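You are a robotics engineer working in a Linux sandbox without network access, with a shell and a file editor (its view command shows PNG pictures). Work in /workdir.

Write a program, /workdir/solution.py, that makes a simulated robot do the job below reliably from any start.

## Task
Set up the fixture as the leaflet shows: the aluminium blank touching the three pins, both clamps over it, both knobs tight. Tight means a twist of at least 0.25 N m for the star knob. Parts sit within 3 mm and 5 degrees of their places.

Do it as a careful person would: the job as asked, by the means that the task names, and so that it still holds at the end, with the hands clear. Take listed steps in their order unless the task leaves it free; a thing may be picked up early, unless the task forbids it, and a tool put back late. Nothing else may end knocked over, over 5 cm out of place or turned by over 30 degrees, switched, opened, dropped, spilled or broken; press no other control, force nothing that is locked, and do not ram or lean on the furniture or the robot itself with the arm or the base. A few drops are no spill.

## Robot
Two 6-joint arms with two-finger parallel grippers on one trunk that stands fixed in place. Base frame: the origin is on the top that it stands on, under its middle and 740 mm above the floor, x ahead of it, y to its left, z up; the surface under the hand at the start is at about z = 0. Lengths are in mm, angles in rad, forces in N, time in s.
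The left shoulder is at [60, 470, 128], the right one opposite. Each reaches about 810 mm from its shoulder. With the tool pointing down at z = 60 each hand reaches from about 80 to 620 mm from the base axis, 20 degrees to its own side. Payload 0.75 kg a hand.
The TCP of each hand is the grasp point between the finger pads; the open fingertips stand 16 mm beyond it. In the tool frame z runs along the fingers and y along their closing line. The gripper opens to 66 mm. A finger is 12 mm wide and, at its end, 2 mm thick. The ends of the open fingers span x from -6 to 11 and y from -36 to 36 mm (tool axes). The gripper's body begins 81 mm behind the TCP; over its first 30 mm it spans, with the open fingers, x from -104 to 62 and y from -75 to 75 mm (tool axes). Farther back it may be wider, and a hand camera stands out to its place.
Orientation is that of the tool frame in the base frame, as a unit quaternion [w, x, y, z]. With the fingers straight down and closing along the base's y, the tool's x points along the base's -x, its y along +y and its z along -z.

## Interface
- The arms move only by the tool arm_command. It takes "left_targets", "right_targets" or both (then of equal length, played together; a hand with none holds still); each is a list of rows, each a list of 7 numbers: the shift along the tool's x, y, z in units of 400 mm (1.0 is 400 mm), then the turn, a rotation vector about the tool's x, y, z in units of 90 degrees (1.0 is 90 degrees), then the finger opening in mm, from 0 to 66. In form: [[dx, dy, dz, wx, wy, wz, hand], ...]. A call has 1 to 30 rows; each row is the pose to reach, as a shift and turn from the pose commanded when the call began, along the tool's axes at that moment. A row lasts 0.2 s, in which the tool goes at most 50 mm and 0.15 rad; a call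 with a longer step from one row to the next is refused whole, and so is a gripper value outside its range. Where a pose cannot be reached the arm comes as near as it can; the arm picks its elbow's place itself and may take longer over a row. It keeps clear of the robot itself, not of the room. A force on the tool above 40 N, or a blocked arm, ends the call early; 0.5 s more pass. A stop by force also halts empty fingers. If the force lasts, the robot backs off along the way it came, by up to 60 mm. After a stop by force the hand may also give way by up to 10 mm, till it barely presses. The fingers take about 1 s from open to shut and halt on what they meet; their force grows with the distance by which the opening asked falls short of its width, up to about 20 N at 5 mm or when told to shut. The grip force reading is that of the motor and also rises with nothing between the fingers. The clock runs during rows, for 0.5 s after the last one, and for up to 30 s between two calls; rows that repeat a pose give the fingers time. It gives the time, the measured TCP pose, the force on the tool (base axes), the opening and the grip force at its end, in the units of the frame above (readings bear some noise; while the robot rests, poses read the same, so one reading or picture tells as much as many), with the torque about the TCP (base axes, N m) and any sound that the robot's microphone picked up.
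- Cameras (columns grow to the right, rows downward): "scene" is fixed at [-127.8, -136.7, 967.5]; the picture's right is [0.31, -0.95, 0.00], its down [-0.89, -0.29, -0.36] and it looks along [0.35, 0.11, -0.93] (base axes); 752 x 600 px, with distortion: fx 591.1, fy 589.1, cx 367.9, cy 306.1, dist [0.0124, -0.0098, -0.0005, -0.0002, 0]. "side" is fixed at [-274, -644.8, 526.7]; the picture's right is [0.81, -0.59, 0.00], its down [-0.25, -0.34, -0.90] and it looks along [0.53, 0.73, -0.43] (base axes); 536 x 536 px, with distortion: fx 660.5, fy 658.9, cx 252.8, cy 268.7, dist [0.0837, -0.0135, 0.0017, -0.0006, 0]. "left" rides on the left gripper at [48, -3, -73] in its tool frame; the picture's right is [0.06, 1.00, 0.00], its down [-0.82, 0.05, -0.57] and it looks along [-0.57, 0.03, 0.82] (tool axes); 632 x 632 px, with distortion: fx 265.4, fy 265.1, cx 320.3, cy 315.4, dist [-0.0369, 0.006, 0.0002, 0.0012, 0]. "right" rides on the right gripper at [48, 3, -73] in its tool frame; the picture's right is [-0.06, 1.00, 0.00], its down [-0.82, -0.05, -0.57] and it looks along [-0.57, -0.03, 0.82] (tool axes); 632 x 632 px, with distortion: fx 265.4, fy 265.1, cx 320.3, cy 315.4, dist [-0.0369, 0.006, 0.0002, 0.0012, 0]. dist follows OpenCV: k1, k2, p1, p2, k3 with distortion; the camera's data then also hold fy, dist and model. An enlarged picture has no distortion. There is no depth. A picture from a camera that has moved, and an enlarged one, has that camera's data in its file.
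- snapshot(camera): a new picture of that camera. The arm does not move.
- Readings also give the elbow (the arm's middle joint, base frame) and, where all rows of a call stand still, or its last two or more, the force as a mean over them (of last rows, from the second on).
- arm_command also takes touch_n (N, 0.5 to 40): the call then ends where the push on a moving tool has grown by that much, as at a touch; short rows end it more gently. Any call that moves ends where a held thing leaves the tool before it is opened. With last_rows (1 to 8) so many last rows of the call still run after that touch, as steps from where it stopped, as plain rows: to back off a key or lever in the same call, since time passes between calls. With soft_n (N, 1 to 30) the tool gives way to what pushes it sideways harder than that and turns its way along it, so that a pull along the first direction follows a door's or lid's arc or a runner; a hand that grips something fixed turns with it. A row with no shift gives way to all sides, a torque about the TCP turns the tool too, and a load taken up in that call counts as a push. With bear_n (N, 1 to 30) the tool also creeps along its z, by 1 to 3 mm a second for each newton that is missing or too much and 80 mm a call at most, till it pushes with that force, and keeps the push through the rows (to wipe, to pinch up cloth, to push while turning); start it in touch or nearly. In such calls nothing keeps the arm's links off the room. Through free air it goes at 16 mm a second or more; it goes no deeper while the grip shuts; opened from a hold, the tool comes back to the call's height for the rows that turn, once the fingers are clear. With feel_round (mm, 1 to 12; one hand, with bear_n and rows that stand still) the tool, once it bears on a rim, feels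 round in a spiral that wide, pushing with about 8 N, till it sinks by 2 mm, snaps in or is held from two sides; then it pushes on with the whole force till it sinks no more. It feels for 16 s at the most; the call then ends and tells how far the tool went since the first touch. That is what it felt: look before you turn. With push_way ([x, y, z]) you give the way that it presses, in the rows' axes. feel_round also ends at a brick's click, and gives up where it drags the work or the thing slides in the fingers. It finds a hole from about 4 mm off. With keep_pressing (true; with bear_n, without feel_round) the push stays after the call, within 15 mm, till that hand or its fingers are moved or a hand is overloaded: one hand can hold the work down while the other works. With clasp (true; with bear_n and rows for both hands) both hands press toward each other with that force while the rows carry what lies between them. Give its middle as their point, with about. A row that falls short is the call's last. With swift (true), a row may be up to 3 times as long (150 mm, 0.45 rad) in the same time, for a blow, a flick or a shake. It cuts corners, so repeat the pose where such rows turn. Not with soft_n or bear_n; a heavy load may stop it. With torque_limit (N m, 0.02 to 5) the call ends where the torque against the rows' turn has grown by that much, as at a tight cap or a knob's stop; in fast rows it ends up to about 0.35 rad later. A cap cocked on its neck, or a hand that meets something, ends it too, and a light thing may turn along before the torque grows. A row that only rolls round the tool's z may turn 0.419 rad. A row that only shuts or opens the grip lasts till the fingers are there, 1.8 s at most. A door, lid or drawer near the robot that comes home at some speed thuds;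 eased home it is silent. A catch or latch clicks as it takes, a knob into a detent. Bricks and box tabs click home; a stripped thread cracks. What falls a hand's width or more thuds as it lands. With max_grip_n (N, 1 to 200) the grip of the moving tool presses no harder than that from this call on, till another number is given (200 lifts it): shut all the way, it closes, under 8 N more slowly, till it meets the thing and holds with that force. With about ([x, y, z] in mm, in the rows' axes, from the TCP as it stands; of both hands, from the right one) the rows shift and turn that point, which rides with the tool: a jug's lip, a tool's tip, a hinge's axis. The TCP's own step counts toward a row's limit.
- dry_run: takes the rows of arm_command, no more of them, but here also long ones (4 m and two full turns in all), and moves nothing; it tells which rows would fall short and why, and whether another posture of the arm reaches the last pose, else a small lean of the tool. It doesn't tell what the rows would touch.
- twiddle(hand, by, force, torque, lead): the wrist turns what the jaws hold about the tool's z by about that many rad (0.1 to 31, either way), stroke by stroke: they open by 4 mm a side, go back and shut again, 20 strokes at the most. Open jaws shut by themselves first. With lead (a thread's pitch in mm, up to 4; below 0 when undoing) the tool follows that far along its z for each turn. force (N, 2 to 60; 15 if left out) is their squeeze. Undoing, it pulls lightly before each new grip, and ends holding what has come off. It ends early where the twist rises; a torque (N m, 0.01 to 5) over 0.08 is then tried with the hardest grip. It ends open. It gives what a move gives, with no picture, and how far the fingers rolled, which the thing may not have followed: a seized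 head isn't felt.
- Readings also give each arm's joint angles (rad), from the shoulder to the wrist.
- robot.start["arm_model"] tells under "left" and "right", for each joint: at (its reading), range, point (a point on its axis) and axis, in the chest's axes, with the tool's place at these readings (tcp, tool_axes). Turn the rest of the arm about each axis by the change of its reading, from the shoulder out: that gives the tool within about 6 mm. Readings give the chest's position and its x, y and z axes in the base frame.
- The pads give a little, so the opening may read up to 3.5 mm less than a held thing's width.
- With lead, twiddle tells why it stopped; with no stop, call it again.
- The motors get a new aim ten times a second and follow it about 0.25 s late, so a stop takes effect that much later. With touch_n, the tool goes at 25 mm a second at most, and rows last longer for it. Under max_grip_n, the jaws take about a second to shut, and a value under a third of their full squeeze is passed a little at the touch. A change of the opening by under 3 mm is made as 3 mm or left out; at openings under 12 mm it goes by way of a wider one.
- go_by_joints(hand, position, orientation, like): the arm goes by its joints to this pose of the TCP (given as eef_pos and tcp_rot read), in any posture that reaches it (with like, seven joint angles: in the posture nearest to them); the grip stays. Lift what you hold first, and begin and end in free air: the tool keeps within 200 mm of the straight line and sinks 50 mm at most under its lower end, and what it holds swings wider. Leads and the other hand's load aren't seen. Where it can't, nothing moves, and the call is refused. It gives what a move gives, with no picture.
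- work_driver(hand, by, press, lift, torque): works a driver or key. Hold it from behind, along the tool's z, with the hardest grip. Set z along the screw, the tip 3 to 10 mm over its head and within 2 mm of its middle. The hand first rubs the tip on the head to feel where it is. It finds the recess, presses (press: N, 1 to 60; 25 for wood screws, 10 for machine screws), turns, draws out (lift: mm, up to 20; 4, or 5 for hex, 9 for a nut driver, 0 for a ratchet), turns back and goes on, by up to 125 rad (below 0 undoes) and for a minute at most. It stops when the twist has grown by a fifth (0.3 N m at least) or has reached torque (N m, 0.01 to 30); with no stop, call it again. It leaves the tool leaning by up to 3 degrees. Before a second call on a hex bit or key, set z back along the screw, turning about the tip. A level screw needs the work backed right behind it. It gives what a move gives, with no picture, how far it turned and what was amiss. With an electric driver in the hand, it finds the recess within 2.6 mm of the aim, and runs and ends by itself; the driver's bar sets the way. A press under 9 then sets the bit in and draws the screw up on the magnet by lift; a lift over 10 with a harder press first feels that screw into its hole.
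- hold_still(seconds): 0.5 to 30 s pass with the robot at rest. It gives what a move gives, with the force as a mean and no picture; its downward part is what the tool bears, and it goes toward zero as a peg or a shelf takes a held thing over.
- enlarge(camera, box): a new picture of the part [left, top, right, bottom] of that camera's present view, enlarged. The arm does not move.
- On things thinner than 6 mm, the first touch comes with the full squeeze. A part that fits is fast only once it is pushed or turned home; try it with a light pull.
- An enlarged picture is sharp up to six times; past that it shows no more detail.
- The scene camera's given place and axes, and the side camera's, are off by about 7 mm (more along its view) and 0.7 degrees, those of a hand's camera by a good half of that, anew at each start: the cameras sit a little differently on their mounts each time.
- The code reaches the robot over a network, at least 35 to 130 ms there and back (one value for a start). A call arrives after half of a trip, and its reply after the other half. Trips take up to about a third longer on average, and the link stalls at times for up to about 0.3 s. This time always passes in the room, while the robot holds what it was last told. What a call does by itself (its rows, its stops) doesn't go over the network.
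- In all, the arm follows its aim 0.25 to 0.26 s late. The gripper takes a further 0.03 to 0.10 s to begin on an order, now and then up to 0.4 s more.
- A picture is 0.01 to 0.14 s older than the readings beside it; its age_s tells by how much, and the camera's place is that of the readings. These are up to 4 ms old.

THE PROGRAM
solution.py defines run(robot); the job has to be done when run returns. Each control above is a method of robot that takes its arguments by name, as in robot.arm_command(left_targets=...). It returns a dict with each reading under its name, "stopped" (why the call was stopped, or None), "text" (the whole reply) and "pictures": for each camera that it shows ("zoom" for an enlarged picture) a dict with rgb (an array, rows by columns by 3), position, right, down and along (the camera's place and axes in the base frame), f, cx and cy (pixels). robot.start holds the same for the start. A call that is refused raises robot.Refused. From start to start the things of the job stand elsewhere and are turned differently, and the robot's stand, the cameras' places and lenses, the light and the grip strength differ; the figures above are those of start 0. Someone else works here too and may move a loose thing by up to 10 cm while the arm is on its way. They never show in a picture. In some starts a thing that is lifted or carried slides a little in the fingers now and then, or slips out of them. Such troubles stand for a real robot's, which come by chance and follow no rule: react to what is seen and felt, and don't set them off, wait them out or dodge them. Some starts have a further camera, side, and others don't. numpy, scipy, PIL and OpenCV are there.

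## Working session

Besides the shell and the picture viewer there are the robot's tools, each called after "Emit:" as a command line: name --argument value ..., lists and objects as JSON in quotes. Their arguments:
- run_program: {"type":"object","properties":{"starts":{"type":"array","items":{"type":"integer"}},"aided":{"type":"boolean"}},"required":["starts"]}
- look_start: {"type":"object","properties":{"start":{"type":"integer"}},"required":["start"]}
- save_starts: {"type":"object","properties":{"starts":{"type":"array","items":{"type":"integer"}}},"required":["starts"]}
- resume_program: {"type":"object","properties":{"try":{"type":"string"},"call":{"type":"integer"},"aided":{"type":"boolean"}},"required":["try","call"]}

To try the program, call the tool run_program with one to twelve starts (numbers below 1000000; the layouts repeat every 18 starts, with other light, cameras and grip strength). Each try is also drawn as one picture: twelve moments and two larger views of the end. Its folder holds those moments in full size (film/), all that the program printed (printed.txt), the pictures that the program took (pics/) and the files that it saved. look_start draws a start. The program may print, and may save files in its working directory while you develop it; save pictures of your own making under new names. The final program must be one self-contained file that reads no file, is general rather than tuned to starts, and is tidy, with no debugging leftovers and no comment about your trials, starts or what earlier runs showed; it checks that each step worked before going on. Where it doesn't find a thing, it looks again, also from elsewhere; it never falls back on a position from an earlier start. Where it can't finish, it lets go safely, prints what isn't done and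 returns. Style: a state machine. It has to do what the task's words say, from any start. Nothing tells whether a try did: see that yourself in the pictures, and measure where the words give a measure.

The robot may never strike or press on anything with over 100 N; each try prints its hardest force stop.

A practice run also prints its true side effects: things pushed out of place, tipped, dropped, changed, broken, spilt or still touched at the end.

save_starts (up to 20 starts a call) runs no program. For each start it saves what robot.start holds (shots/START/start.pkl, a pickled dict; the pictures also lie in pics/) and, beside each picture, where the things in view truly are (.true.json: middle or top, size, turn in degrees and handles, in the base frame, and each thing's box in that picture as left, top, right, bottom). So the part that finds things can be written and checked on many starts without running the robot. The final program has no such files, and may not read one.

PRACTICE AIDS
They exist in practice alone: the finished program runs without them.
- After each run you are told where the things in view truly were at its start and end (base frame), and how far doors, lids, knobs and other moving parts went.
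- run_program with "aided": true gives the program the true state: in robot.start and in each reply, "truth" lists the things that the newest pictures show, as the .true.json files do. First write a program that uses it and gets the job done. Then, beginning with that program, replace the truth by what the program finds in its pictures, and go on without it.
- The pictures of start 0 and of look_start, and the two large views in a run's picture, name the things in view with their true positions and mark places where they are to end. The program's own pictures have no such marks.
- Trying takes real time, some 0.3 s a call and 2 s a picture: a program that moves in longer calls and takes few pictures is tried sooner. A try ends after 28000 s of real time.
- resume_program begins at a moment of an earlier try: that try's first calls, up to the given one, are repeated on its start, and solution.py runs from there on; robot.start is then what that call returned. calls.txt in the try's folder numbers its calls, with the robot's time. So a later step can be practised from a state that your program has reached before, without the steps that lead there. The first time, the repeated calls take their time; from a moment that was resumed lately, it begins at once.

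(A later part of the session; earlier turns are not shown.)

```bash
cd /workdir && cat src/70_job.py
```

```text
# ---------------------------------------------------------------- the state machine

SURVEYS = ([(300, 170, 280), (430, 250, 280), (150, 250, 280)],
           [(370, 350, 240), (390, 90, 240), (270, 90, 240), (170, 150, 240), (230, 320, 240)])
TIGHT, ENOUGH = 0.42, 0.3                           # N m: the twist aimed at, and the least that is accepted
MOST_TROUBLES, MOST_GRASPS, MOST_SURVEYS = 14, 18, 4        # for each step


class State(enum.Enum):
    SURVEY = "look the table over"
    CALIBRATE = "calibrate the arms on the plate"
    NEXT = "turn to the next step"
    LOCATE = "take a close look at a part"
    GRASP = "pick the part up"
    RELAY = "put it down where it is easier to take"
    SEAT = "put it in its place"
    VERIFY = "see whether it sits well"
    TIGHTEN = "screw the knob down"
    RECOVER = "get back to a safe state"
    CHECK = "look the whole fixture over"
    GIVE_UP = "let go"
    DONE = "done"


class Job:
    """Each state is a method of its name that returns the next state, or raises Trouble."""

    def __init__(self, robot):
        self.robot, self.arms = robot, [Arm(robot, side) for side in ("left", "right")]
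        self.rig, self.terrain = Rig(self.arms), Terrain(self.arms)
        self.planner = Planner(self.arms, self.rig, self.terrain)
        self.arm, self.step, self.calibrated = self.arms[0], None, set()
        self.done = {}                              # the finished steps, with their parts' poses on the plate
        self.shots, self.hints = [], {}             # the last survey, and where it suggests parts of each kind
        self.snags = []                             # the places where a part could not be taken since then
        self.find = self.plan = None                # the part to take, and how
        self.held = None                            # its pose in the tool frame, while it is held
        self.left_at = None                         # its pose on the plate, once it has been let go there
        self.tight, self.shunned, self.trouble = False, [], None
        self.troubles = self.grasps = self.surveys = 0

    def run(self):
        state = State.SURVEY
        while state is not State.DONE:
            try:
                state = getattr(self, state.name.lower())()
            except (Trouble, self.robot.Refused, np.linalg.LinAlgError, cv2.error) as trouble:
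                self.trouble, self.troubles = trouble, self.troubles + 1
                state = (State.DONE if state is State.GIVE_UP
                         else State.RECOVER if self.troubles <= MOST_TROUBLES else State.GIVE_UP)
        for step in STEPS:
            if step not in self.done:
                print(f"Not done: {step.name}" + (f" ({self.trouble})" if step is self.step else ""))

    # ------------------------------------------------------------ states

    def survey(self):
        if self.surveys == MOST_SURVEYS:
            self.trouble = Trouble("the plate or the part was not found")
            return State.GIVE_UP
        stops, self.surveys = SURVEYS[self.surveys % 2], self.surveys + 1
        self.shots, self.hints, self.snags = [], {}, []
        for arm in sorted(self.arms, key=lambda arm: arm is not self.arm):
            self.arm = arm
            arm.grip(OPEN)
            for stop in [pose((x, arm.sign * y, z), down(0)) for x, y, z in stops] + [arm.parking]:
                self.travel(stop) if self.calibrated else arm.go(stop)
                self.shots.append(Shot(arm))
                if arm not in self.calibrated:
                    self.rig.see_fingers(arm, self.shots[-1].picture)
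                self.sight_plate(self.shots[-1])
        if self.rig.plate is None:
            return State.SURVEY
        self.map_survey()
        return State.CALIBRATE

    def calibrate(self):
        for arm in self.arms[::-1]:
            if arm not in self.calibrated:
                self.use(arm)
                for distance, roll in ((140, 0), (100, 1.4), (100, -1.4)):
                    if self.sight_plate(self.look_at(self.rig.plate[:3, 3], distance, roll)) is not None:
                        self.calibrated.add(arm)
                if arm not in self.calibrated:
                    return State.SURVEY
                self.map_survey()
        return State.NEXT

    def next(self):
        step = next((step for step in STEPS if step not in self.done), None)
        if step is not self.step:
            self.step, self.left_at, self.tight, self.shunned = step, None, False, []
            self.troubles = self.grasps = self.surveys = 0
        return State.CHECK if step is None else State.LOCATE

    def locate(self):
        kind, hints = self.step.kind, self.hints_of(self.step.kind)
        if not hints:
            return State.SURVEY
        place = hints.pop(0)
        self.use(min(self.arms, key=lambda arm: stretch(arm, place[:2]) + (arm is not self.arm)))
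        self.arm.grip(OPEN)
        shot = self.look_at(place, 115, np.clip(self.arm.q[5], -1.5, 1.5))
        finds = self.loose_parts(shot, kind, place, 170)
        plain = [find for find in finds if find.score > PLAIN]
        if not plain:
            hints[:0] = [find.place for find in finds[:1] if find.score > 0.45 and length(find.place - place) > 30]
            return State.LOCATE
        self.find = min(plain, key=lambda find: length(find.place - place))
        hints[:] = [hint for hint in hints if length(hint - self.find.place) > 40]
        self.terrain.see(shot.view(), self.fixture() + [(kind.body, self.find.pose)], self.find.place)
        return State.GRASP

    def grasp(self):
        kind, self.grasps = self.step.kind, self.grasps + 1
        if self.grasps > MOST_GRASPS:
            return State.GIVE_UP
        self.terrain.build(self.fixture())
        self.plan = plan = self.planner.grasp(self.step, self.find, self.shunned)
        if plan is None:
            raise Trouble("there is no way to take the part to its place")
        arm, grip = plan.arm, plan.grip
        self.use(arm)
        arm.grip(plan.opening)
        self.shunned.append((arm, plan.goal))
        for _ in range(3):
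            self.travel(self.hover(plan.goal, carry(plan.part, kind.body.corners)))
            finds = self.loose_parts(Shot(arm), kind, self.find.place, 45)
            if not finds or finds[0].score < PLAIN - 0.1:
                raise Trouble("the part is not where it was")
            self.find, before = finds[0], plan.goal
            plan.follow(self.find)
            change = step_between(before, plan.goal)
            if length(change[3:]) > 15 * DEG or length(change[:3]) > 25 or abs(change[2]) > 8:
                return State.GRASP
            if length(change[:2]) < 4:
                break
        above = up(plan.goal, (arm.tool - plan.goal)[2, 3])
        arm.settle(above, within=1.2)
        if arm.press(up(plan.goal, 1), lag=4) > 3.5:
            raise Trouble("the fingers came down on something")
        if arm.force[2] > 7:
            arm.ease()
        else:
            arm.settle(plan.goal, within=0.9)
        arm.grip(0)
        if not grip.fits(arm.width):
            raise Trouble("the fingers did not close on the part")
        self.held = moved(grip.held, step_between(grip.held, inverse(arm.tool) @ plan.part) * [1, 0, 1, 0, 1, 0])
        arm.go(up(arm.tool, 20), pace=CAREFUL)
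        self.sight_load(Shot(arm))
        self.find = None
        if not plan.direct:
            return State.RELAY
        self.shunned.pop()
        return State.SEAT

    def relay(self):
        arm, plan, kind = self.arm, self.plan, self.step.kind
        for _ in range(4):
            goals = (self.planner.put_down(self.step, plan, held, plan.stances) for held in (self.held, plan.grip.held))
            goal = next((goal for goal in goals if goal is not None), None)
            if goal is None:
                raise Trouble("there is no room to put the part down")
            self.travel(up(self.resting(goal), 25))
            shot, middle = Shot(arm), carry(goal @ self.held, kind.middle)
            self.sight_load(shot)
            self.terrain.see(shot.view([(kind.body, shot.tool @ self.held)], 3), self.fixture(), middle)
            self.terrain.build(self.fixture())
            if (self.terrain.space[cells(middle)] > kind.radius
                    and self.planner.effort(arm, up(goal, 5), plan.grip.release) < math.inf):
                break
        arm.settle(up(self.resting(goal), 10), within=0.8)
        arm.press(up(goal, -8), lag=4)
        self.let_go()
        self.hints_of(kind).insert(0, middle)
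        return State.LOCATE

    def seat(self):
        arm, step = self.arm, self.step
        seats = self.planner.seats(arm, step, self.plan.grip, self.held)
        seat = next((seat for _, seat in seats[:4] if arm.reaches(self.rig.plate @ seat @ inverse(self.held))), None)
        if seat is None:
            return State.RELAY
        near = shifted(seat, [3, -3, 0]) if step.kind is BLANK else seat
        self.travel(up(self.rig.plate @ near @ inverse(self.held), step.entry + HOVER))
        goal, tip = self.sight_seat(near)
        if length((goal - arm.tool)[:2, 3]) > 12:
            return State.SEAT
        arm.settle(up(goal, step.entry + 8), tip, 1.0)
        for aside in (0, 0, X, -X, Y, -Y):
            goal, tip = self.sight_seat(near)
            goal = shifted(goal, aside)
            arm.settle(up(goal, step.entry + 3), tip)
            depth = -0.5 if step.kind is BLANK else 3
            if arm.press(up(goal, step.entry - 5), tip) < 2 and arm.press(up(goal, -depth), tip) < depth + 3:
                break
            arm.ease()
            arm.go(up(arm.tool, (goal - arm.tool)[2, 3] + step.entry + 7), pace=SLOW)
        else:
            raise Trouble("the part does not go into its place")
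        if step.kind is BLANK:
            self.slide_home(shifted(goal, self.rig.plate[:3, :3] @ (seat - near)[:3, 3]))
        self.left_at = seat
        self.let_go()
        return State.VERIFY

    def verify(self):
        step, seat = self.step, self.left_at
        seen = self.sight_seated(Shot(self.arm), step, seat)
        if seen is None:
            seen = self.sight_seated(self.look_at(carry(self.rig.plate, seat[:3, 3]), 100, 0), step, seat)
        if seen is not None and step.kind is KNOB:
            self.left_at = level(*seat[:2, 3], np.clip(seen[2, 3], CLAMP_HEIGHT, THREAD_START), yaw_of(seen))
            if not self.tight:
                return State.TIGHTEN
            if seen[2, 3] > CLAMP_HEIGHT + 3.5:
                self.tight = False
                raise Trouble("the knob is stiff but not down")
        if seen is not None and (step.kind is KNOB or step.sits_well(seat, seen, min(0.2 * self.grasps, 1))):
            self.done[step] = seat
            self.terrain.build(self.fixture())
            return State.NEXT
        self.left_at, self.tight = None, False
        self.hints_of(step.kind).insert(0, carry(self.rig.plate, seat[:3, 3]))
        if seen is None:
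            raise Trouble("the part is not in its place")
        self.find = Find(step.kind, "upright", self.rig.plate @ seen, PLATE_HEIGHT, 1.0)
        return State.GRASP

    def tighten(self):
        sixth, on_knob = math.pi / 3, self.rig.plate @ self.left_at @ inverse(SCREWING.held)
        rolls = {arm: self.planner.free_rolls(arm, on_knob) for arm in self.arms}
        arm = max(self.arms, key=lambda arm: (min(np.ptp(rolls[arm]), 3 * sixth), arm is self.arm))
        low, high = rolls[arm]
        if high - low < 1.5 * sixth:
            raise Trouble("there is no room to turn the knob")
        self.use(arm)
        arm.grip(SCREWING.opening)
        self.travel(up(arm.chain.rolled(on_knob, low + sixth / 2), 45))
        friction, turned, stiff = 0.1, 0.0, False
        while not self.tight:
            if turned > 65:
                raise Trouble("the knob turns without getting tight")
            roll = arm.chain.backward(self.screwing_pose(self.rig.plate))[0][5]
            back = int(roll > high - 0.9) if stiff else math.floor((roll - low) / sixth)
            self.take_knob(roll - back * sixth)
            start = arm.q[5]
            if stiff:
                self.tight, stiff = self.wrench(friction, min(high, start + 0.9)), False
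            else:
                try:
                    arm.roll(high - start, torque_limit=0.3)
                    friction = float(np.clip(arm.twist, 0.08, 0.2))
                except Stopped:
                    stiff = True
            angle = arm.q[5] - start
            drop = min(angle / (2 * math.pi) * THREAD_LEAD, self.left_at[2, 3] - CLAMP_HEIGHT)
            self.left_at, turned = self.left_at @ level(0, 0, -drop, -angle), turned + max(angle, 2)
            arm.grip(SCREWING.opening)
        self.left_at[2, 3] = CLAMP_HEIGHT
        arm.go(up(arm.tool, 45), pace=CAREFUL)
        return State.VERIFY

    def recover(self):
        arm = self.arm
        if self.held is not None:
            arm.grip(0)
            if arm.width > EMPTY:
                arm.go(up(arm.tool, np.clip(120 - arm.tool[2, 3], 0, 30)), pace=CAREFUL)
                return State.RELAY
        if self.held is not None or self.find is not None:
            place = arm.tool[:3, 3] * [1, 1, 0] if self.held is not None else self.find.place
            self.hints_of(self.step.kind).insert(0, place)
            self.snags += [place] * (self.held is None)
        self.held = self.find = None
        arm.grip(min(max(arm.width + 12, arm.opening), OPEN))
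        arm.go(self.planner.at_height(arm, arm.tool, max(arm.tool[2, 3], 100)), pace=CAREFUL)
        if len(self.calibrated) < len(self.arms):
            return State.SURVEY
        return State.NEXT if self.left_at is None else State.VERIFY

    def check(self):
        doubts = list(STEPS)
        for roll in (0, 1.5, -1.5):
            middle = np.mean([carry(self.done[step], step.kind.middle) for step in doubts], 0)
            shot = self.look_at(carry(self.rig.plate, middle), 120, roll)
            doubts = [step for step in doubts if (seen := self.sight_seated(shot, step, self.done[step])) is None
                      or not step.sits_well(self.done[step], seen, 1.2)]
            if not doubts:
                break
        for step in doubts:
            print(f"In doubt: {step.name}")
        self.travel(self.arm.parking)
        return State.DONE

    def give_up(self):
        arm = self.arm
        if self.held is not None:
            arm.press(up(arm.tool, -arm.tool[2, 3]), lag=4)
            self.let_go()
        arm.grip(OPEN)
        self.travel(arm.parking)
        return State.DONE

    # ------------------------------------------------------------ moves

    def use(self, arm):
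        """Makes this the working arm, and parks the other."""
        if arm is not self.arm:
            self.travel(self.arm.parking)
            self.arm = arm

    def travel(self, goal):
        arm, loaded = self.arm, self.held is not None
        load = carry(self.held, self.step.kind.body.frame(6)) if loaded else np.zeros((0, 3))
        for _ in range(3):
            miss = step_between(arm.tool, goal)
            if length(miss[:3]) < 6 and length(miss[3:]) < 3 * DEG:
                return
            arm.go(*self.planner.route(arm, goal, load), pace=CARRYING if loaded else FAST)
        if length((goal - arm.tool)[:3, 3]) > 20:
            raise Trouble("the arm does not get there")

    def hover(self, goal, corners):
        """The goal, raised till the fingertips clear the part with these corners and any clutter."""
        return up(goal, max(corners[:, 2].max(), CLUTTER_HEIGHT) + 13 - lowest(goal, self.arm.opening))

    def resting(self, goal):
        """The goal, at the height at which the load touches the table."""
        return up(goal, -carry(goal @ self.held, self.step.kind.body.corners)[:, 2].min())

    def let_go(self):
        arm, self.held = self.arm, None
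        arm.ease()
        arm.grip(self.plan.grip.release)
        arm.go(up(arm.tool, 50), pace=CAREFUL)

    def slide_home(self, home):
        """Slides the blank against the two pins and then against the third, and leans on them lightly."""
        arm, axes = self.arm, self.rig.plate[:3, :3]
        arm.ease()
        for x, y in ((3, 0), (0, 1), (-2, 2), (-2, 2), (-2, 2), (-1, 1)):
            arm.go(shifted(home, axes @ [x, y, 0.5]), pace=SLOW)
            beyond = np.clip((arm.tool - home)[:3, 3] @ axes, (-2, 0, 0), (0, 2, 0))
            home = shifted(home, axes @ beyond)

    def screwing_pose(self, plate):
        """The tool's pose on the knob, with the roll that is nearest to its present one."""
        poses = [plate @ self.left_at @ spin @ inverse(SCREWING.held) for spin in KNOB.spins]
        return min(poses, key=lambda T: abs(self.arm.chain.backward(T)[0][5] - self.arm.q[5]))

    def take_knob(self, roll):
        """Turns the open hand to that roll, centres it on the knob and shuts it."""
        arm = self.arm
        if abs(roll - arm.q[5]) > 0.2:
            arm.roll(roll - arm.q[5])
        plate = self.sight_plate(Shot(arm), [(KNOB.body, self.rig.plate @ self.left_at)])
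        goal = self.screwing_pose(self.rig.plate if plate is None else plate)
        if (arm.tool - goal)[2, 3] > 10:
            arm.settle(up(goal, 20), within=1.2)
        arm.settle(goal, within=0.9)
        arm.grip(0)
        if not SCREWING.fits(arm.width):
            raise Trouble("the fingers did not close on the knob's flats")

    def wrench(self, friction, limit):
        """Turns the knob on in short steps, till it is tight or pries the fingers apart. Tells if it is tight."""
        arm, width, most = self.arm, self.arm.width, 0.0
        while arm.q[5] < limit and most < TIGHT and arm.width < width + 1.2:
            arm.roll(0.07)
            most = max(most, arm.twist - friction)
        return most > ENOUGH

    # ------------------------------------------------------------ looks

    def fixture(self, plate=None, without=None):
        """The solids of the plate and of what is on it."""
        plate = self.rig.plate if plate is None else plate
        return [(PLATE.body, plate), (STUD_RODS, plate)] + [
            (step.kind.body, plate @ seat) for step, seat in self.done.items() if step is not without]

    def map_survey(self):
        self.terrain.clutter[:] = True
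        for shot in self.shots:
            self.terrain.see(shot.view(), self.fixture())
        self.terrain.build(self.fixture())

    def look_at(self, place, distance, roll):
        goal = self.planner.viewpoint(self.arm, place, distance, roll)
        if goal is None:
            raise Trouble("there is nowhere to look from")
        self.travel(goal)
        return Shot(self.arm)

    def loose_parts(self, shot, kind, near=None, within=math.inf):
        """The parts of that kind in the shot, other than those in place and those in the leaflets' pictures."""
        def wanted(place):
            return (((place[:2] > WORK_AREA[0]) & (place[:2] < WORK_AREA[1])).all()
                    and self.terrain.height(place) < 70 and (near is None or length((place - near)[:2]) < within))

        covers = [(solid, T) for solid, T in self.fixture()[2:] if solid is not BLANK.body]
        search = functools.partial(find_parts, kind=kind, floor=self.planner.floor, wanted=wanted, former=self.find)
        finds = search(shot.view(self.fixture() if kind is KNOB else covers, 2.0))
        if near is not None and all(find.score < PLAIN for find in finds):
            view = shot.view(covers, 2.0)
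            finds += search(view, split=True)
            finds += knob_on_plate(view, self.rig.plate, wanted) if kind is KNOB else []
        for find in finds:
            find.score -= 0.05 * sum(length(find.place - snag) < 25 for snag in self.snags)
        return sorted(finds, key=lambda find: -find.score)

    def hints_of(self, kind):
        """The places that are still to be tried for such a part, the likeliest first and the plate last."""
        if kind not in self.hints:
            self.hints[kind] = []
            finds = [find for shot in self.shots for find in self.loose_parts(shot, kind)]
            for find in sorted(finds, key=lambda find: -find.score):
                if find.score > 0.4 and all(length(find.place - hint) > 35 for hint in self.hints[kind]):
                    self.hints[kind].append(find.place)
            self.hints[kind].append(self.rig.plate[:3, 3].copy())
        return self.hints[kind]

    def sight_plate(self, shot, covers=()):
        """Where the shot, which has to be the newest, shows the plate; None if it does not."""
        def fitted(guess):
            return fit_plate(shot.view([*covers, *self.fixture(guess)[1:]]), guess)

        tracked = fitted(self.rig.plate) if shot.arm in self.calibrated else None
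        sightings = [] if tracked is None else [tracked]
        if tracked is None or tracked.score < 0.7:
            guess = find_plate(shot.view(covers))
            sightings += [] if guess is None else [fitted(guess)]
            sightings += [fitted(seen.pose @ pose(PITCH * way)) for seen in sightings for way in (X, -X, Y, -Y)]
        seen = max(sightings, key=lambda sighting: sighting.score, default=None)
        if seen is None or seen.count < 80 or seen.score < (0.5 if seen is tracked else PLAIN_PLATE):
            return None
        from_tool = inverse(shot.tool) @ seen.pose
        return shot.tool @ from_tool if self.rig.see_plate(shot.arm, seen) else None

    def sight_load(self, shot):
        """Finds how the part lies in the fingers, where it may have slid. Tells whether that could be seen."""
        kind, view = self.step.kind, shot.view()
        if shot.width < EMPTY:
            raise Trouble("the part has slipped out")
        view.camera = shot.arm.mount
        pivot, sigma = carry(inverse(self.held), PINCH), np.r_[3, 1, 3, kind.wobble]
        seen = fit(view, kind, self.held, sigma, pivot=pivot)
        if seen.score < 0.65:
            leans = (0,) if kind is PIN else (-20, 0, 20)
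            starts = [pose(PINCH + [x, 0, z], turn(Y * lean * DEG)) @ pose(-PINCH) @ self.held
                      for x, z, lean in itertools.product((-5, 0, 5), (0, 5), leans)]
            seen = max([seen] + [fit(view, kind, T, sigma, pivot=pivot) for T in starts],
                       key=lambda other: (1 + other.score) * overlap(view, kind, other.pose) + 0.25 * (other is seen))
        if seen.score < 0.35:
            return False
        self.held = seen.pose
        return True

    def sight_seat(self, seat):
        """The tool pose that takes the held part to the seat, and the part's tip in the tool frame."""
        shot = Shot(self.arm)
        if not self.sight_load(shot):
            raise Trouble("the part is not seen in the fingers")
        plate = self.sight_plate(shot, [(self.step.kind.body, shot.tool @ self.held)])
        goal = (self.rig.plate if plate is None else plate) @ seat @ inverse(self.held)
        return goal, carry(self.held, self.step.tip)

    def sight_seated(self, shot, step, seat):
        """The pose on the plate of the part that should be at the seat; None if it is not seen there."""
        kind = step.kind
        plate = self.sight_plate(shot, [(kind.body, self.rig.plate @ seat)])
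        plate = self.rig.plate if plate is None else plate
        higher = [(solid, T) for solid, T in self.fixture(plate, step)[2:]
                  if carry(T, solid.corners)[:, 2].max() > carry(plate @ seat, kind.body.corners)[:, 2].max() + 2]
        view = shot.view(higher)
        if kind is KNOB:
            starts = [plate @ level(*seat[:2, 3], z, yaw_of(seat) + yaw * DEG)
                      for z in (CLAMP_HEIGHT, THREAD_START) for yaw in (0, 20, 40)]
            edges = functools.partial(outline, colour=DARK_ON_RED)
            seen = max((fit(view, kind, T, spread(0.5, 3, 1, 8), pivot=kind.middle, edges=edges) for T in starts),
                       key=Sighting.matched)
            there = coloured_share(view, kind, seen.pose, is_red) < 0.15
        else:
            seen = fit(view, kind, plate @ seat, spread(3, 3, 1, 4), (5, 3, 1.5, 0.8, 0.5), pivot=kind.middle)
            there = coloured_share(view, kind, seen.pose, kind.shade) > 0.35 and seen.score > 0.3
        return inverse(plate) @ seen.pose if there else None


def run(robot):
    Job(robot).run()
```

Emit:
run_program --starts '[360,361,362,363,364,365,366,367,368,369]'

```text
start 360: the program ran to its end; ended at 943 s after 583 calls; force stops 0; side effects: none; picture: runs/036_start360/film.png
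truly, at the start (base frame, mm): fixture plate middle [238.0, 61.0, 32.0], turned -34.0 degrees; locating pin middle [200.0, 271.0, 19.0], turned 104.0 degrees; locating pin middle [485.0, 237.0, 19.0], turned 165.0 degrees; locating pin middle [440.0, 218.0, 19.0], turned 159.0 degrees; aluminium blank middle [423.0, 89.0, 10.0], turned -107.0 degrees; strap clamp middle [402.0, -211.0, 7.0], turned 86.0 degrees; strap clamp middle [128.0, -132.0, 7.0], turned -67.0 degrees; star knob middle [453.0, -90.0, 11.0], turned -30.0 degrees; star knob middle [320.0, -271.0, 11.0], turned 33.0 degrees; clamp rest middle [275.0, -145.0, 14.0], turned -90.0 degrees; pin rack middle [248.0, 260.0, 9.0], turned -90.0 degrees; fixture leaflet middle [608.0, 18.0, 133.0], turned -90.0 degrees; brass thumb nut middle [328.0, 480.0, 8.0], turned -90.0 degrees; flanged bush middle [248.0, 480.0, 11.0], turned -90.0 degrees
truly, at the end (base frame, mm): fixture plate middle [238.0, 61.0, 32.0], turned -34.0 degrees; locating pin middle [276.0, 90.0, 22.0], turned 112.0 degrees; locating pin middle [184.0, 115.0, 22.0], turned 45.0 degrees; locating pin middle [226.0, 123.0, 22.0], turned -45.0 degrees; aluminium blank middle [233.0, 78.0, 26.0], turned 146.0 degrees; strap clamp middle [206.0, 42.0, 32.0], turned -34.0 degrees; strap clamp middle [300.0, 38.0, 32.0], turned 56.0 degrees; star knob middle [200.0, 32.0, 59.0], turned -70.0 degrees; star knob middle [309.0, 31.0, 59.0], turned -27.0 degrees; flanged bush middle [248.0, 480.0, 11.0], turned -90.0 degrees; steel roller middle [268.0, 561.0, 20.0], turned -90.0 degrees; brass thumb nut middle [328.0, 480.0, 8.0], turned -90.0 degrees; steel roller middle [228.0, 561.0, 20.0], turned -90.0 degrees; brass thumb nut middle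 [338.0, 545.0, 8.0], turned -90.0 degrees; steel roller middle [268.0, 597.0, 20.0], turned -90.0 degrees; steel roller middle [228.0, 597.0, 20.0], turned -90.0 degrees

start 361: the program ran to its end; ended at 1136 s after 737 calls; force stops 0; side effects: none; picture: runs/036_start361/film.png
truly, at the start (base frame, mm): fixture plate middle [238.0, 50.0, 32.0], turned -90.0 degrees; locating pin middle [121.0, 142.0, 19.0], turned -77.0 degrees; locating pin middle [383.0, 184.0, 19.0], turned 31.0 degrees; locating pin middle [254.0, 272.0, 19.0], turned 102.0 degrees; aluminium blank middle [358.0, 336.0, 10.0], turned 129.0 degrees; strap clamp middle [361.0, -160.0, 7.0], turned 88.0 degrees; strap clamp middle [84.0, 44.0, 7.0], turned 134.0 degrees; star knob middle [414.0, -56.0, 11.0], turned -101.0 degrees; star knob middle [328.0, -104.0, 11.0], turned 167.0 degrees; clamp rest middle [225.0, -145.0, 14.0], turned -90.0 degrees; fixture leaflet middle [561.0, 124.0, 133.0], turned -86.0 degrees; pin rack middle [198.0, 260.0, 9.0], turned -90.0 degrees; brass thumb nut middle [278.0, 480.0, 8.0], turned -90.0 degrees; flanged bush middle [198.0, 480.0, 11.0], turned -90.0 degrees; brass thumb nut middle [288.0, 545.0, 8.0], turned -90.0 degrees; steel roller middle [218.0, 561.0, 20.0], turned -90.0 degrees
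truly, at the end (base frame, mm): fixture plate middle [238.0, 50.0, 32.0], turned -90.0 degrees; locating pin middle [253.0, 125.0, 22.0], turned -55.0 degrees; locating pin middle [283.0, 95.0, 22.0], turned 123.0 degrees; locating pin middle [283.0, 35.0, 22.0], turned 88.0 degrees; aluminium blank middle [249.0, 63.0, 26.0], turned 90.0 degrees; strap clamp middle [204.0, 66.0, 32.0], turned -90.0 degrees; strap clamp middle [254.0, -14.0, 32.0], turned 0.0 degrees; star knob middle [193.0, 65.0, 59.0], turned -104.0 degrees; star knob middle [253.0, -25.0, 59.0], turned 74.0 degrees; brass thumb nut middle [278.0, 480.0, 8.0], turned -90.0 degrees; flanged bush middle [198.0, 480.0, 11.0], turned -90.0 degrees; brass thumb nut middle [288.0, 545.0, 8.0], turned -90.0 degrees; steel roller middle [218.0, 561.0, 20.0], turned -90.0 degrees; steel roller middle [178.0, 561.0, 20.0], turned -90.0 degrees; steel roller middle [218.0, 597.0, 20.0], turned -90.0 degrees; brass thumb nut middle [288.0, 610.0, 8.0], turned -90.0 degrees

start 362: the program ran to its end; ended at 1349 s after 869 calls; force stops 0; side effects: none; picture: runs/036_start362/film.png
truly, at the start (base frame, mm): fixture plate middle [370.0, -39.0, 32.0], turned 104.0 degrees; locating pin middle [172.0, 156.0, 19.0], turned 101.0 degrees; locating pin middle [132.0, 25.0, 19.0], turned -175.0 degrees; locating pin middle [118.0, 244.0, 19.0], turned 41.0 degrees; aluminium blank middle [341.0, 185.0, 10.0], turned 76.0 degrees; strap clamp middle [122.0, -92.0, 7.0], turned -177.0 degrees; strap clamp middle [87.0, -173.0, 7.0], turned 68.0 degrees; star knob middle [221.0, -49.0, 11.0], turned -100.0 degrees; star knob middle [405.0, -383.0, 11.0], turned 38.0 degrees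; clamp rest middle [275.0, -245.0, 14.0], turned -90.0 degrees; pin rack middle [248.0, 160.0, 9.0], turned -90.0 degrees; fixture leaflet middle [601.0, 30.0, 133.0], turned -96.0 degrees; flanged bush middle [248.0, 380.0, 11.0], turned -90.0 degrees; brass thumb nut middle [328.0, 380.0, 8.0], turned -90.0 degrees
truly, at the end (base frame, mm): fixture plate middle [370.0, -39.0, 32.0], turned 104.0 degrees; locating pin middle [374.0, -116.0, 22.0], turned -20.0 degrees; locating pin middle [337.0, -94.0, 22.0], turned 111.0 degrees; locating pin middle [322.0, -36.0, 22.0], turned 148.0 degrees; aluminium blank middle [362.0, -55.0, 26.0], turned 104.0 degrees; strap clamp middle [406.0, -46.0, 32.0], turned 104.0 degrees; strap clamp middle [340.0, 19.0, 32.0], turned -166.0 degrees; star knob middle [337.0, 30.0, 59.0], turned -30.0 degrees; star knob middle [417.0, -43.0, 59.0], turned 21.0 degrees; steel roller middle [268.0, 461.0, 20.0], turned -90.0 degrees; steel roller middle [268.0, 497.0, 20.0], turned -90.0 degrees; steel roller middle [228.0, 461.0, 20.0], turned -90.0 degrees; steel roller middle [228.0, 497.0, 20.0], turned -90.0 degrees; steel roller middle [268.0, 533.0, 20.0], turned -90.0 degrees; steel roller middle [228.0, 533.0, 20.0], turned -90.0 degrees; brass thumb nut middle [338.0, 445.0, 8.0], turned -90.0 degrees

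start 363: the program ran to its end; ended at 1014 s after 664 calls; force stops 0; side effects: none; picture: runs/036_start363/film.png
truly, at the start (base frame, mm): fixture plate middle [243.0, -62.0, 32.0], turned -174.0 degrees; locating pin middle [297.0, 112.0, 19.0], turned -20.0 degrees; locating pin middle [192.0, 145.0, 19.0], turned -39.0 degrees; locating pin middle [309.0, 54.0, 19.0], turned -157.0 degrees; aluminium blank middle [397.0, 159.0, 10.0], turned 77.0 degrees; strap clamp middle [361.0, -275.0, 7.0], turned 68.0 degrees; strap clamp middle [154.0, -223.0, 12.0], turned 77.0 degrees; star knob middle [432.0, -95.0, 11.0], turned 104.0 degrees; star knob middle [441.0, -210.0, 11.0], turned -84.0 degrees; pin rack middle [248.0, 160.0, 9.0], turned -90.0 degrees; clamp rest middle [201.0, -233.0, 14.0], turned -116.0 degrees; fixture leaflet middle [591.0, -137.0, 133.0], turned -86.0 degrees; brass thumb nut middle [328.0, 380.0, 8.0], turned -90.0 degrees; flanged bush middle [248.0, 380.0, 11.0], turned -90.0 degrees; brass thumb nut middle [338.0, 445.0, 8.0], turned -90.0 degrees; steel roller middle [268.0, 461.0, 20.0], turned -90.0 degrees
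truly, at the end (base frame, mm): fixture plate middle [243.0, -62.0, 32.0], turned -174.0 degrees; locating pin middle [292.0, -102.0, 22.0], turned -73.0 degrees; locating pin middle [319.0, -69.0, 22.0], turned -88.0 degrees; locating pin middle [233.0, -109.0, 22.0], turned 84.0 degrees; aluminium blank middle [257.0, -72.0, 26.0], turned -174.0 degrees; strap clamp middle [255.0, -27.0, 32.0], turned -174.0 degrees; strap clamp middle [181.0, -83.0, 32.0], turned -84.0 degrees; star knob middle [170.0, -85.0, 59.0], turned 112.0 degrees; star knob middle [253.0, -16.0, 59.0], turned 117.0 degrees; steel roller middle [268.0, 461.0, 20.0], turned -90.0 degrees; steel roller middle [268.0, 497.0, 20.0], turned -90.0 degrees; steel roller middle [228.0, 461.0, 20.0], turned -90.0 degrees; steel roller middle [228.0, 497.0, 20.0], turned -90.0 degrees; steel roller middle [268.0, 533.0, 20.0], turned -90.0 degrees; steel roller middle [228.0, 533.0, 20.0], turned -90.0 degrees; steel roller middle [268.0, 569.0, 20.0], turned -90.0 degrees

start 364: the program ran to its end; ended at 1002 s after 651 calls; force stops 0; side effects: none; picture: runs/036_start364/film.png
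truly, at the start (base frame, mm): fixture plate middle [317.0, -2.0, 32.0], turned -19.0 degrees; locating pin middle [148.0, 183.0, 19.0], turned 11.0 degrees; locating pin middle [150.0, -9.0, 19.0], turned -97.0 degrees; locating pin middle [134.0, 108.0, 19.0], turned -15.0 degrees; aluminium blank middle [368.0, 261.0, 10.0], turned -130.0 degrees; strap clamp middle [123.0, -86.0, 7.0], turned -162.0 degrees; strap clamp middle [185.0, -353.0, 7.0], turned 164.0 degrees; star knob middle [302.0, -292.0, 11.0], turned 158.0 degrees; star knob middle [394.0, -162.0, 11.0], turned -80.0 degrees; pin rack middle [248.0, 210.0, 9.0], turned -90.0 degrees; clamp rest middle [275.0, -195.0, 14.0], turned -90.0 degrees; fixture leaflet middle [571.0, -7.0, 133.0], turned -87.0 degrees; flanged bush middle [248.0, 430.0, 11.0], turned -90.0 degrees
truly, at the end (base frame, mm): fixture plate middle [317.0, -2.0, 32.0], turned -19.0 degrees; locating pin middle [251.0, 36.0, 22.0], turned -120.0 degrees; locating pin middle [289.0, 55.0, 22.0], turned -143.0 degrees; locating pin middle [346.0, 36.0, 22.0], turned 37.0 degrees; aluminium blank middle [308.0, 13.0, 26.0], turned 161.0 degrees; strap clamp middle [382.0, -9.0, 32.0], turned 71.0 degrees; strap clamp middle [292.0, -29.0, 32.0], turned -19.0 degrees; star knob middle [393.0, -12.0, 59.0], turned 89.0 degrees; star knob middle [288.0, -40.0, 59.0], turned -51.0 degrees; steel roller middle [268.0, 511.0, 20.0], turned -90.0 degrees; steel roller middle [228.0, 511.0, 20.0], turned -90.0 degrees; flanged bush middle [248.0, 430.0, 11.0], turned -90.0 degrees; steel roller middle [228.0, 547.0, 20.0], turned -90.0 degrees; brass thumb nut middle [338.0, 495.0, 8.0], turned -90.0 degrees; brass thumb nut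 middle [328.0, 430.0, 8.0], turned -90.0 degrees; roller board middle [248.0, 565.0, 8.0], turned -90.0 degrees

start 365: the program ran to its end; ended at 892 s after 570 calls; force stops 0; side effects: none; picture: runs/036_start365/film.png
truly, at the start (base frame, mm): fixture plate middle [223.0, -57.0, 32.0], turned -43.0 degrees; locating pin middle [250.0, 237.0, 19.0], turned -115.0 degrees; locating pin middle [259.0, 142.0, 19.0], turned 137.0 degrees; locating pin middle [279.0, 200.0, 19.0], turned 8.0 degrees; aluminium blank middle [365.0, 181.0, 10.0], turned -168.0 degrees; strap clamp middle [371.0, -401.0, 7.0], turned -2.0 degrees; strap clamp middle [149.0, -274.0, 11.0], turned -113.0 degrees; star knob middle [404.0, -187.0, 11.0], turned 103.0 degrees; star knob middle [357.0, -274.0, 11.0], turned 17.0 degrees; fixture leaflet middle [573.0, -18.0, 133.0], turned -93.0 degrees; pin rack middle [198.0, 160.0, 9.0], turned -90.0 degrees; clamp rest middle [225.0, -245.0, 14.0], turned -90.0 degrees; brass thumb nut middle [278.0, 380.0, 8.0], turned -90.0 degrees; flanged bush middle [198.0, 380.0, 11.0], turned -90.0 degrees; brass thumb nut middle [288.0, 445.0, 8.0], turned -90.0 degrees
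truly, at the end (base frame, mm): fixture plate middle [223.0, -57.0, 32.0], turned -43.0 degrees; locating pin middle [178.0, 5.0, 22.0], turned 36.0 degrees; locating pin middle [265.0, -34.0, 22.0], turned 149.0 degrees; locating pin middle [221.0, 7.0, 22.0], turned 81.0 degrees; aluminium blank middle [221.0, -39.0, 26.0], turned -43.0 degrees; strap clamp middle [189.0, -71.0, 32.0], turned -42.0 degrees; strap clamp middle [281.0, -89.0, 32.0], turned 47.0 degrees; star knob middle [181.0, -80.0, 59.0], turned -83.0 degrees; star knob middle [288.0, -97.0, 59.0], turned -82.0 degrees; steel roller middle [218.0, 461.0, 20.0], turned -90.0 degrees; steel roller middle [218.0, 497.0, 20.0], turned -90.0 degrees; brass thumb nut middle [288.0, 445.0, 8.0], turned -90.0 degrees; brass thumb nut middle [288.0, 510.0, 8.0], turned -90.0 degrees; steel roller middle [218.0, 533.0, 20.0], turned -90.0 degrees; steel roller middle [178.0, 461.0, 20.0], turned -90.0 degrees; steel roller middle [178.0, 497.0, 20.0], turned -90.0 degrees

start 366: the program ran to its end; ended at 1149 s after 707 calls; force stops 0; side effects: none; picture: runs/036_start366/film.png
truly, at the start (base frame, mm): fixture plate middle [288.0, 50.0, 32.0], turned -90.0 degrees; locating pin middle [306.0, 363.0, 19.0], turned -41.0 degrees; locating pin middle [127.0, 125.0, 19.0], turned 119.0 degrees; locating pin middle [134.0, -57.0, 19.0], turned 60.0 degrees; aluminium blank middle [468.0, 321.0, 10.0], turned -8.0 degrees; strap clamp middle [415.0, 10.0, 7.0], turned 123.0 degrees; strap clamp middle [418.0, -195.0, 7.0], turned -3.0 degrees; star knob middle [334.0, 198.0, 11.0], turned 177.0 degrees; star knob middle [423.0, -106.0, 11.0], turned 5.0 degrees; clamp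 rest middle [275.0, -145.0, 14.0], turned -90.0 degrees; pin rack middle [248.0, 260.0, 9.0], turned -90.0 degrees; fixture leaflet middle [598.0, 20.0, 133.0], turned -90.0 degrees; brass thumb nut middle [328.0, 480.0, 8.0], turned -90.0 degrees; flanged bush middle [248.0, 480.0, 11.0], turned -90.0 degrees; brass thumb nut middle [338.0, 545.0, 8.0], turned -90.0 degrees; steel roller middle [268.0, 561.0, 20.0], turned -90.0 degrees
truly, at the end (base frame, mm): fixture plate middle [288.0, 50.0, 32.0], turned -90.0 degrees; locating pin middle [303.0, 125.0, 22.0], turned 11.0 degrees; locating pin middle [333.0, 35.0, 22.0], turned -138.0 degrees; locating pin middle [333.0, 95.0, 22.0], turned -131.0 degrees; aluminium blank middle [298.0, 64.0, 26.0], turned 88.0 degrees; strap clamp middle [303.0, -13.0, 32.0], turned 0.0 degrees; strap clamp middle [254.0, 65.0, 32.0], turned -90.0 degrees; star knob middle [303.0, -25.0, 59.0], turned 153.0 degrees; star knob middle [243.0, 65.0, 59.0], turned 4.0 degrees; flanged bush middle [248.0, 480.0, 11.0], turned -90.0 degrees; brass thumb nut middle [328.0, 480.0, 8.0], turned -90.0 degrees; steel roller middle [268.0, 561.0, 20.0], turned -90.0 degrees; steel roller middle [228.0, 561.0, 20.0], turned -90.0 degrees; brass thumb nut middle [338.0, 545.0, 8.0], turned -90.0 degrees; steel roller middle [268.0, 597.0, 20.0], turned -90.0 degrees; steel roller middle [268.0, 633.0, 20.0], turned -90.0 degrees
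In doubt: blank against the pins

start 367: the program ran to its end; ended at 1321 s after 805 calls; force stops 0; side effects: none; picture: runs/036_start367/film.png
truly, at the start (base frame, mm): fixture plate middle [363.0, 76.0, 32.0], turned 170.0 degrees; locating pin middle [190.0, 314.0, 19.0], turned -108.0 degrees; locating pin middle [433.0, 224.0, 19.0], turned -82.0 degrees; locating pin middle [421.0, 274.0, 19.0], turned 108.0 degrees; aluminium blank middle [338.0, 290.0, 10.0], turned -63.0 degrees; strap clamp middle [135.0, 129.0, 7.0], turned 174.0 degrees; strap clamp middle [346.0, -177.0, 12.0], turned -89.0 degrees; star knob middle [323.0, -211.0, 11.0], turned -179.0 degrees; star knob middle [369.0, -268.0, 11.0], turned -158.0 degrees; clamp rest middle [362.0, -109.0, 14.0], turned -75.0 degrees; pin rack middle [248.0, 260.0, 9.0], turned -90.0 degrees; fixture leaflet middle [623.0, -2.0, 133.0], turned -92.0 degrees; brass thumb nut middle [328.0, 480.0, 8.0], turned -90.0 degrees; flanged bush middle [248.0, 480.0, 11.0], turned -90.0 degrees
truly, at the end (base frame, mm): fixture plate middle [362.0, 75.0, 32.0], turned 170.0 degrees; locating pin middle [434.0, 47.0, 22.0], turned -108.0 degrees; locating pin middle [339.0, 32.0, 22.0], turned 159.0 degrees; locating pin middle [399.0, 23.0, 22.0], turned -21.0 degrees; aluminium blank middle [373.0, 61.0, 26.0], turned -10.0 degrees; strap clamp middle [383.0, 105.0, 32.0], turned 171.0 degrees; strap clamp middle [296.0, 70.0, 32.0], turned -100.0 degrees; star knob middle [285.0, 72.0, 59.0], turned 114.0 degrees; star knob middle [384.0, 117.0, 59.0], turned -143.0 degrees; flanged bush middle [248.0, 480.0, 11.0], turned -90.0 degrees; brass thumb nut middle [328.0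, 480.0, 8.0], turned -90.0 degrees; brass thumb nut middle [338.0, 545.0, 8.0], turned -90.0 degrees; pin rack middle [248.0, 260.0, 9.0], turned -90.0 degrees

start 368: the program ran to its end; ended at 967 s after 602 calls; force stops 0; side effects: none; picture: runs/036_start368/film.png
truly, at the start (base frame, mm): fixture plate middle [270.0, -11.0, 32.0], turned 175.0 degrees; locating pin middle [206.0, 341.0, 19.0], turned 174.0 degrees; locating pin middle [151.0, 254.0, 19.0], turned -67.0 degrees; locating pin middle [471.0, -28.0, 19.0], turned -86.0 degrees; aluminium blank middle [348.0, 218.0, 10.0], turned -55.0 degrees; strap clamp middle [513.0, -264.0, 7.0], turned -54.0 degrees; strap clamp middle [399.0, -211.0, 7.0], turned -21.0 degrees; star knob middle [343.0, -374.0, 11.0], turned 0.0 degrees; star knob middle [125.0, -139.0, 11.0], turned 93.0 degrees; clamp rest middle [275.0, -195.0, 14.0], turned -90.0 degrees; pin rack middle [248.0, 210.0, 9.0], turned -90.0 degrees; fixture leaflet middle [599.0, 89.0, 133.0], turned -88.0 degrees; brass thumb nut middle [328.0, 430.0, 8.0], turned -90.0 degrees; flanged bush middle [248.0, 430.0, 11.0], turned -90.0 degrees; brass thumb nut middle [338.0, 495.0, 8.0], turned -90.0 degrees; steel roller middle [268.0, 511.0, 20.0], turned -90.0 degrees
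truly, at the end (base frame, mm): fixture plate middle [270.0, -11.0, 32.0], turned 175.0 degrees; locating pin middle [344.0, -32.0, 22.0], turned -60.0 degrees; locating pin middle [311.0, -60.0, 22.0], turned 52.0 degrees; locating pin middle [251.0, -55.0, 22.0], turned -173.0 degrees; aluminium blank middle [282.0, -23.0, 26.0], turned -5.0 degrees; strap clamp middle [205.0, -21.0, 32.0], turned -94.0 degrees; strap clamp middle [287.0, 21.0, 32.0], turned 175.0 degrees; star knob middle [289.0, 33.0, 59.0], turned -59.0 degrees; star knob middle [194.0, -20.0, 59.0], turned 158.0 degrees; steel roller middle [268.0, 511.0, 20.0], turned -90.0 degrees; steel roller middle [228.0, 511.0, 20.0], turned -90.0 degrees; steel roller middle [268.0, 547.0, 20.0], turned -90.0 degrees; flanged bush middle [248.0, 430.0, 11.0], turned -90.0 degrees; steel roller middle [228.0, 547.0, 20.0], turned -90.0 degrees; brass thumb nut middle [338.0, 495.0, 8.0], turned -90.0 degrees; brass thumb nut middle [328.0, 430.0, 8.0], turned -90.0 degrees

start 369: the program ran to its end; ended at 998 s after 605 calls; force stops 0; side effects: none; picture: runs/036_start369/film.png
truly, at the start (base frame, mm): fixture plate middle [193.0, 29.0, 32.0], turned 12.0 degrees; locating pin middle [146.0, 157.0, 19.0], turned -146.0 degrees; locating pin middle [202.0, 347.0, 19.0], turned 149.0 degrees; locating pin middle [344.0, -89.0, 19.0], turned 160.0 degrees; aluminium blank middle [355.0, 206.0, 10.0], turned 93.0 degrees; strap clamp middle [391.0, -289.0, 7.0], turned 4.0 degrees; strap clamp middle [268.0, -315.0, 7.0], turned -130.0 degrees; star knob middle [139.0, -224.0, 11.0], turned 111.0 degrees; star knob middle [307.0, -213.0, 11.0], turned -174.0 degrees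; fixture leaflet middle [561.0, 90.0, 133.0], turned -94.0 degrees; pin rack middle [198.0, 210.0, 9.0], turned -90.0 degrees; brass thumb nut middle [278.0, 430.0, 8.0], turned -90.0 degrees; clamp rest middle [225.0, -195.0, 14.0], turned -90.0 degrees; flanged bush middle [198.0, 430.0, 11.0], turned -90.0 degrees; brass thumb nut middle [288.0, 495.0, 8.0], turned -90.0 degrees
truly, at the end (base frame, mm): fixture plate middle [193.0, 29.0, 32.0], turned 12.0 degrees; locating pin middle [116.0, 28.0, 22.0], turned -22.0 degrees; locating pin middle [198.0, 76.0, 22.0], turned -135.0 degrees; locating pin middle [140.0, 64.0, 22.0], turned -90.0 degrees; aluminium blank middle [178.0, 37.0, 26.0], turned -168.0 degrees; strap clamp middle [252.0, 56.0, 32.0], turned 102.0 degrees; strap clamp middle [185.0, -7.0, 32.0], turned 12.0 degrees; star knob middle [263.0, 59.0, 59.0], turned 68.0 degrees; star knob middle [188.0, -18.0, 59.0], turned 115.0 degrees; steel roller middle [218.0, 511.0, 20.0], turned -90.0 degrees; brass thumb nut middle [288.0, 495.0, 8.0], turned -90.0 degrees; brass thumb nut middle [278.0, 430.0, 8.0], turned -90.0 degrees; steel roller middle [218.0, 547.0, 20.0], turned -90.0 degrees; steel roller middle [178.0, 511.0, 20.0], turned -90.0 degrees; flanged bush middle [198.0, 430.0, 11.0], turned -90.0 degrees; brass thumb nut middle [288.0, 560.0, 8.0], turned -90.0 degrees
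```

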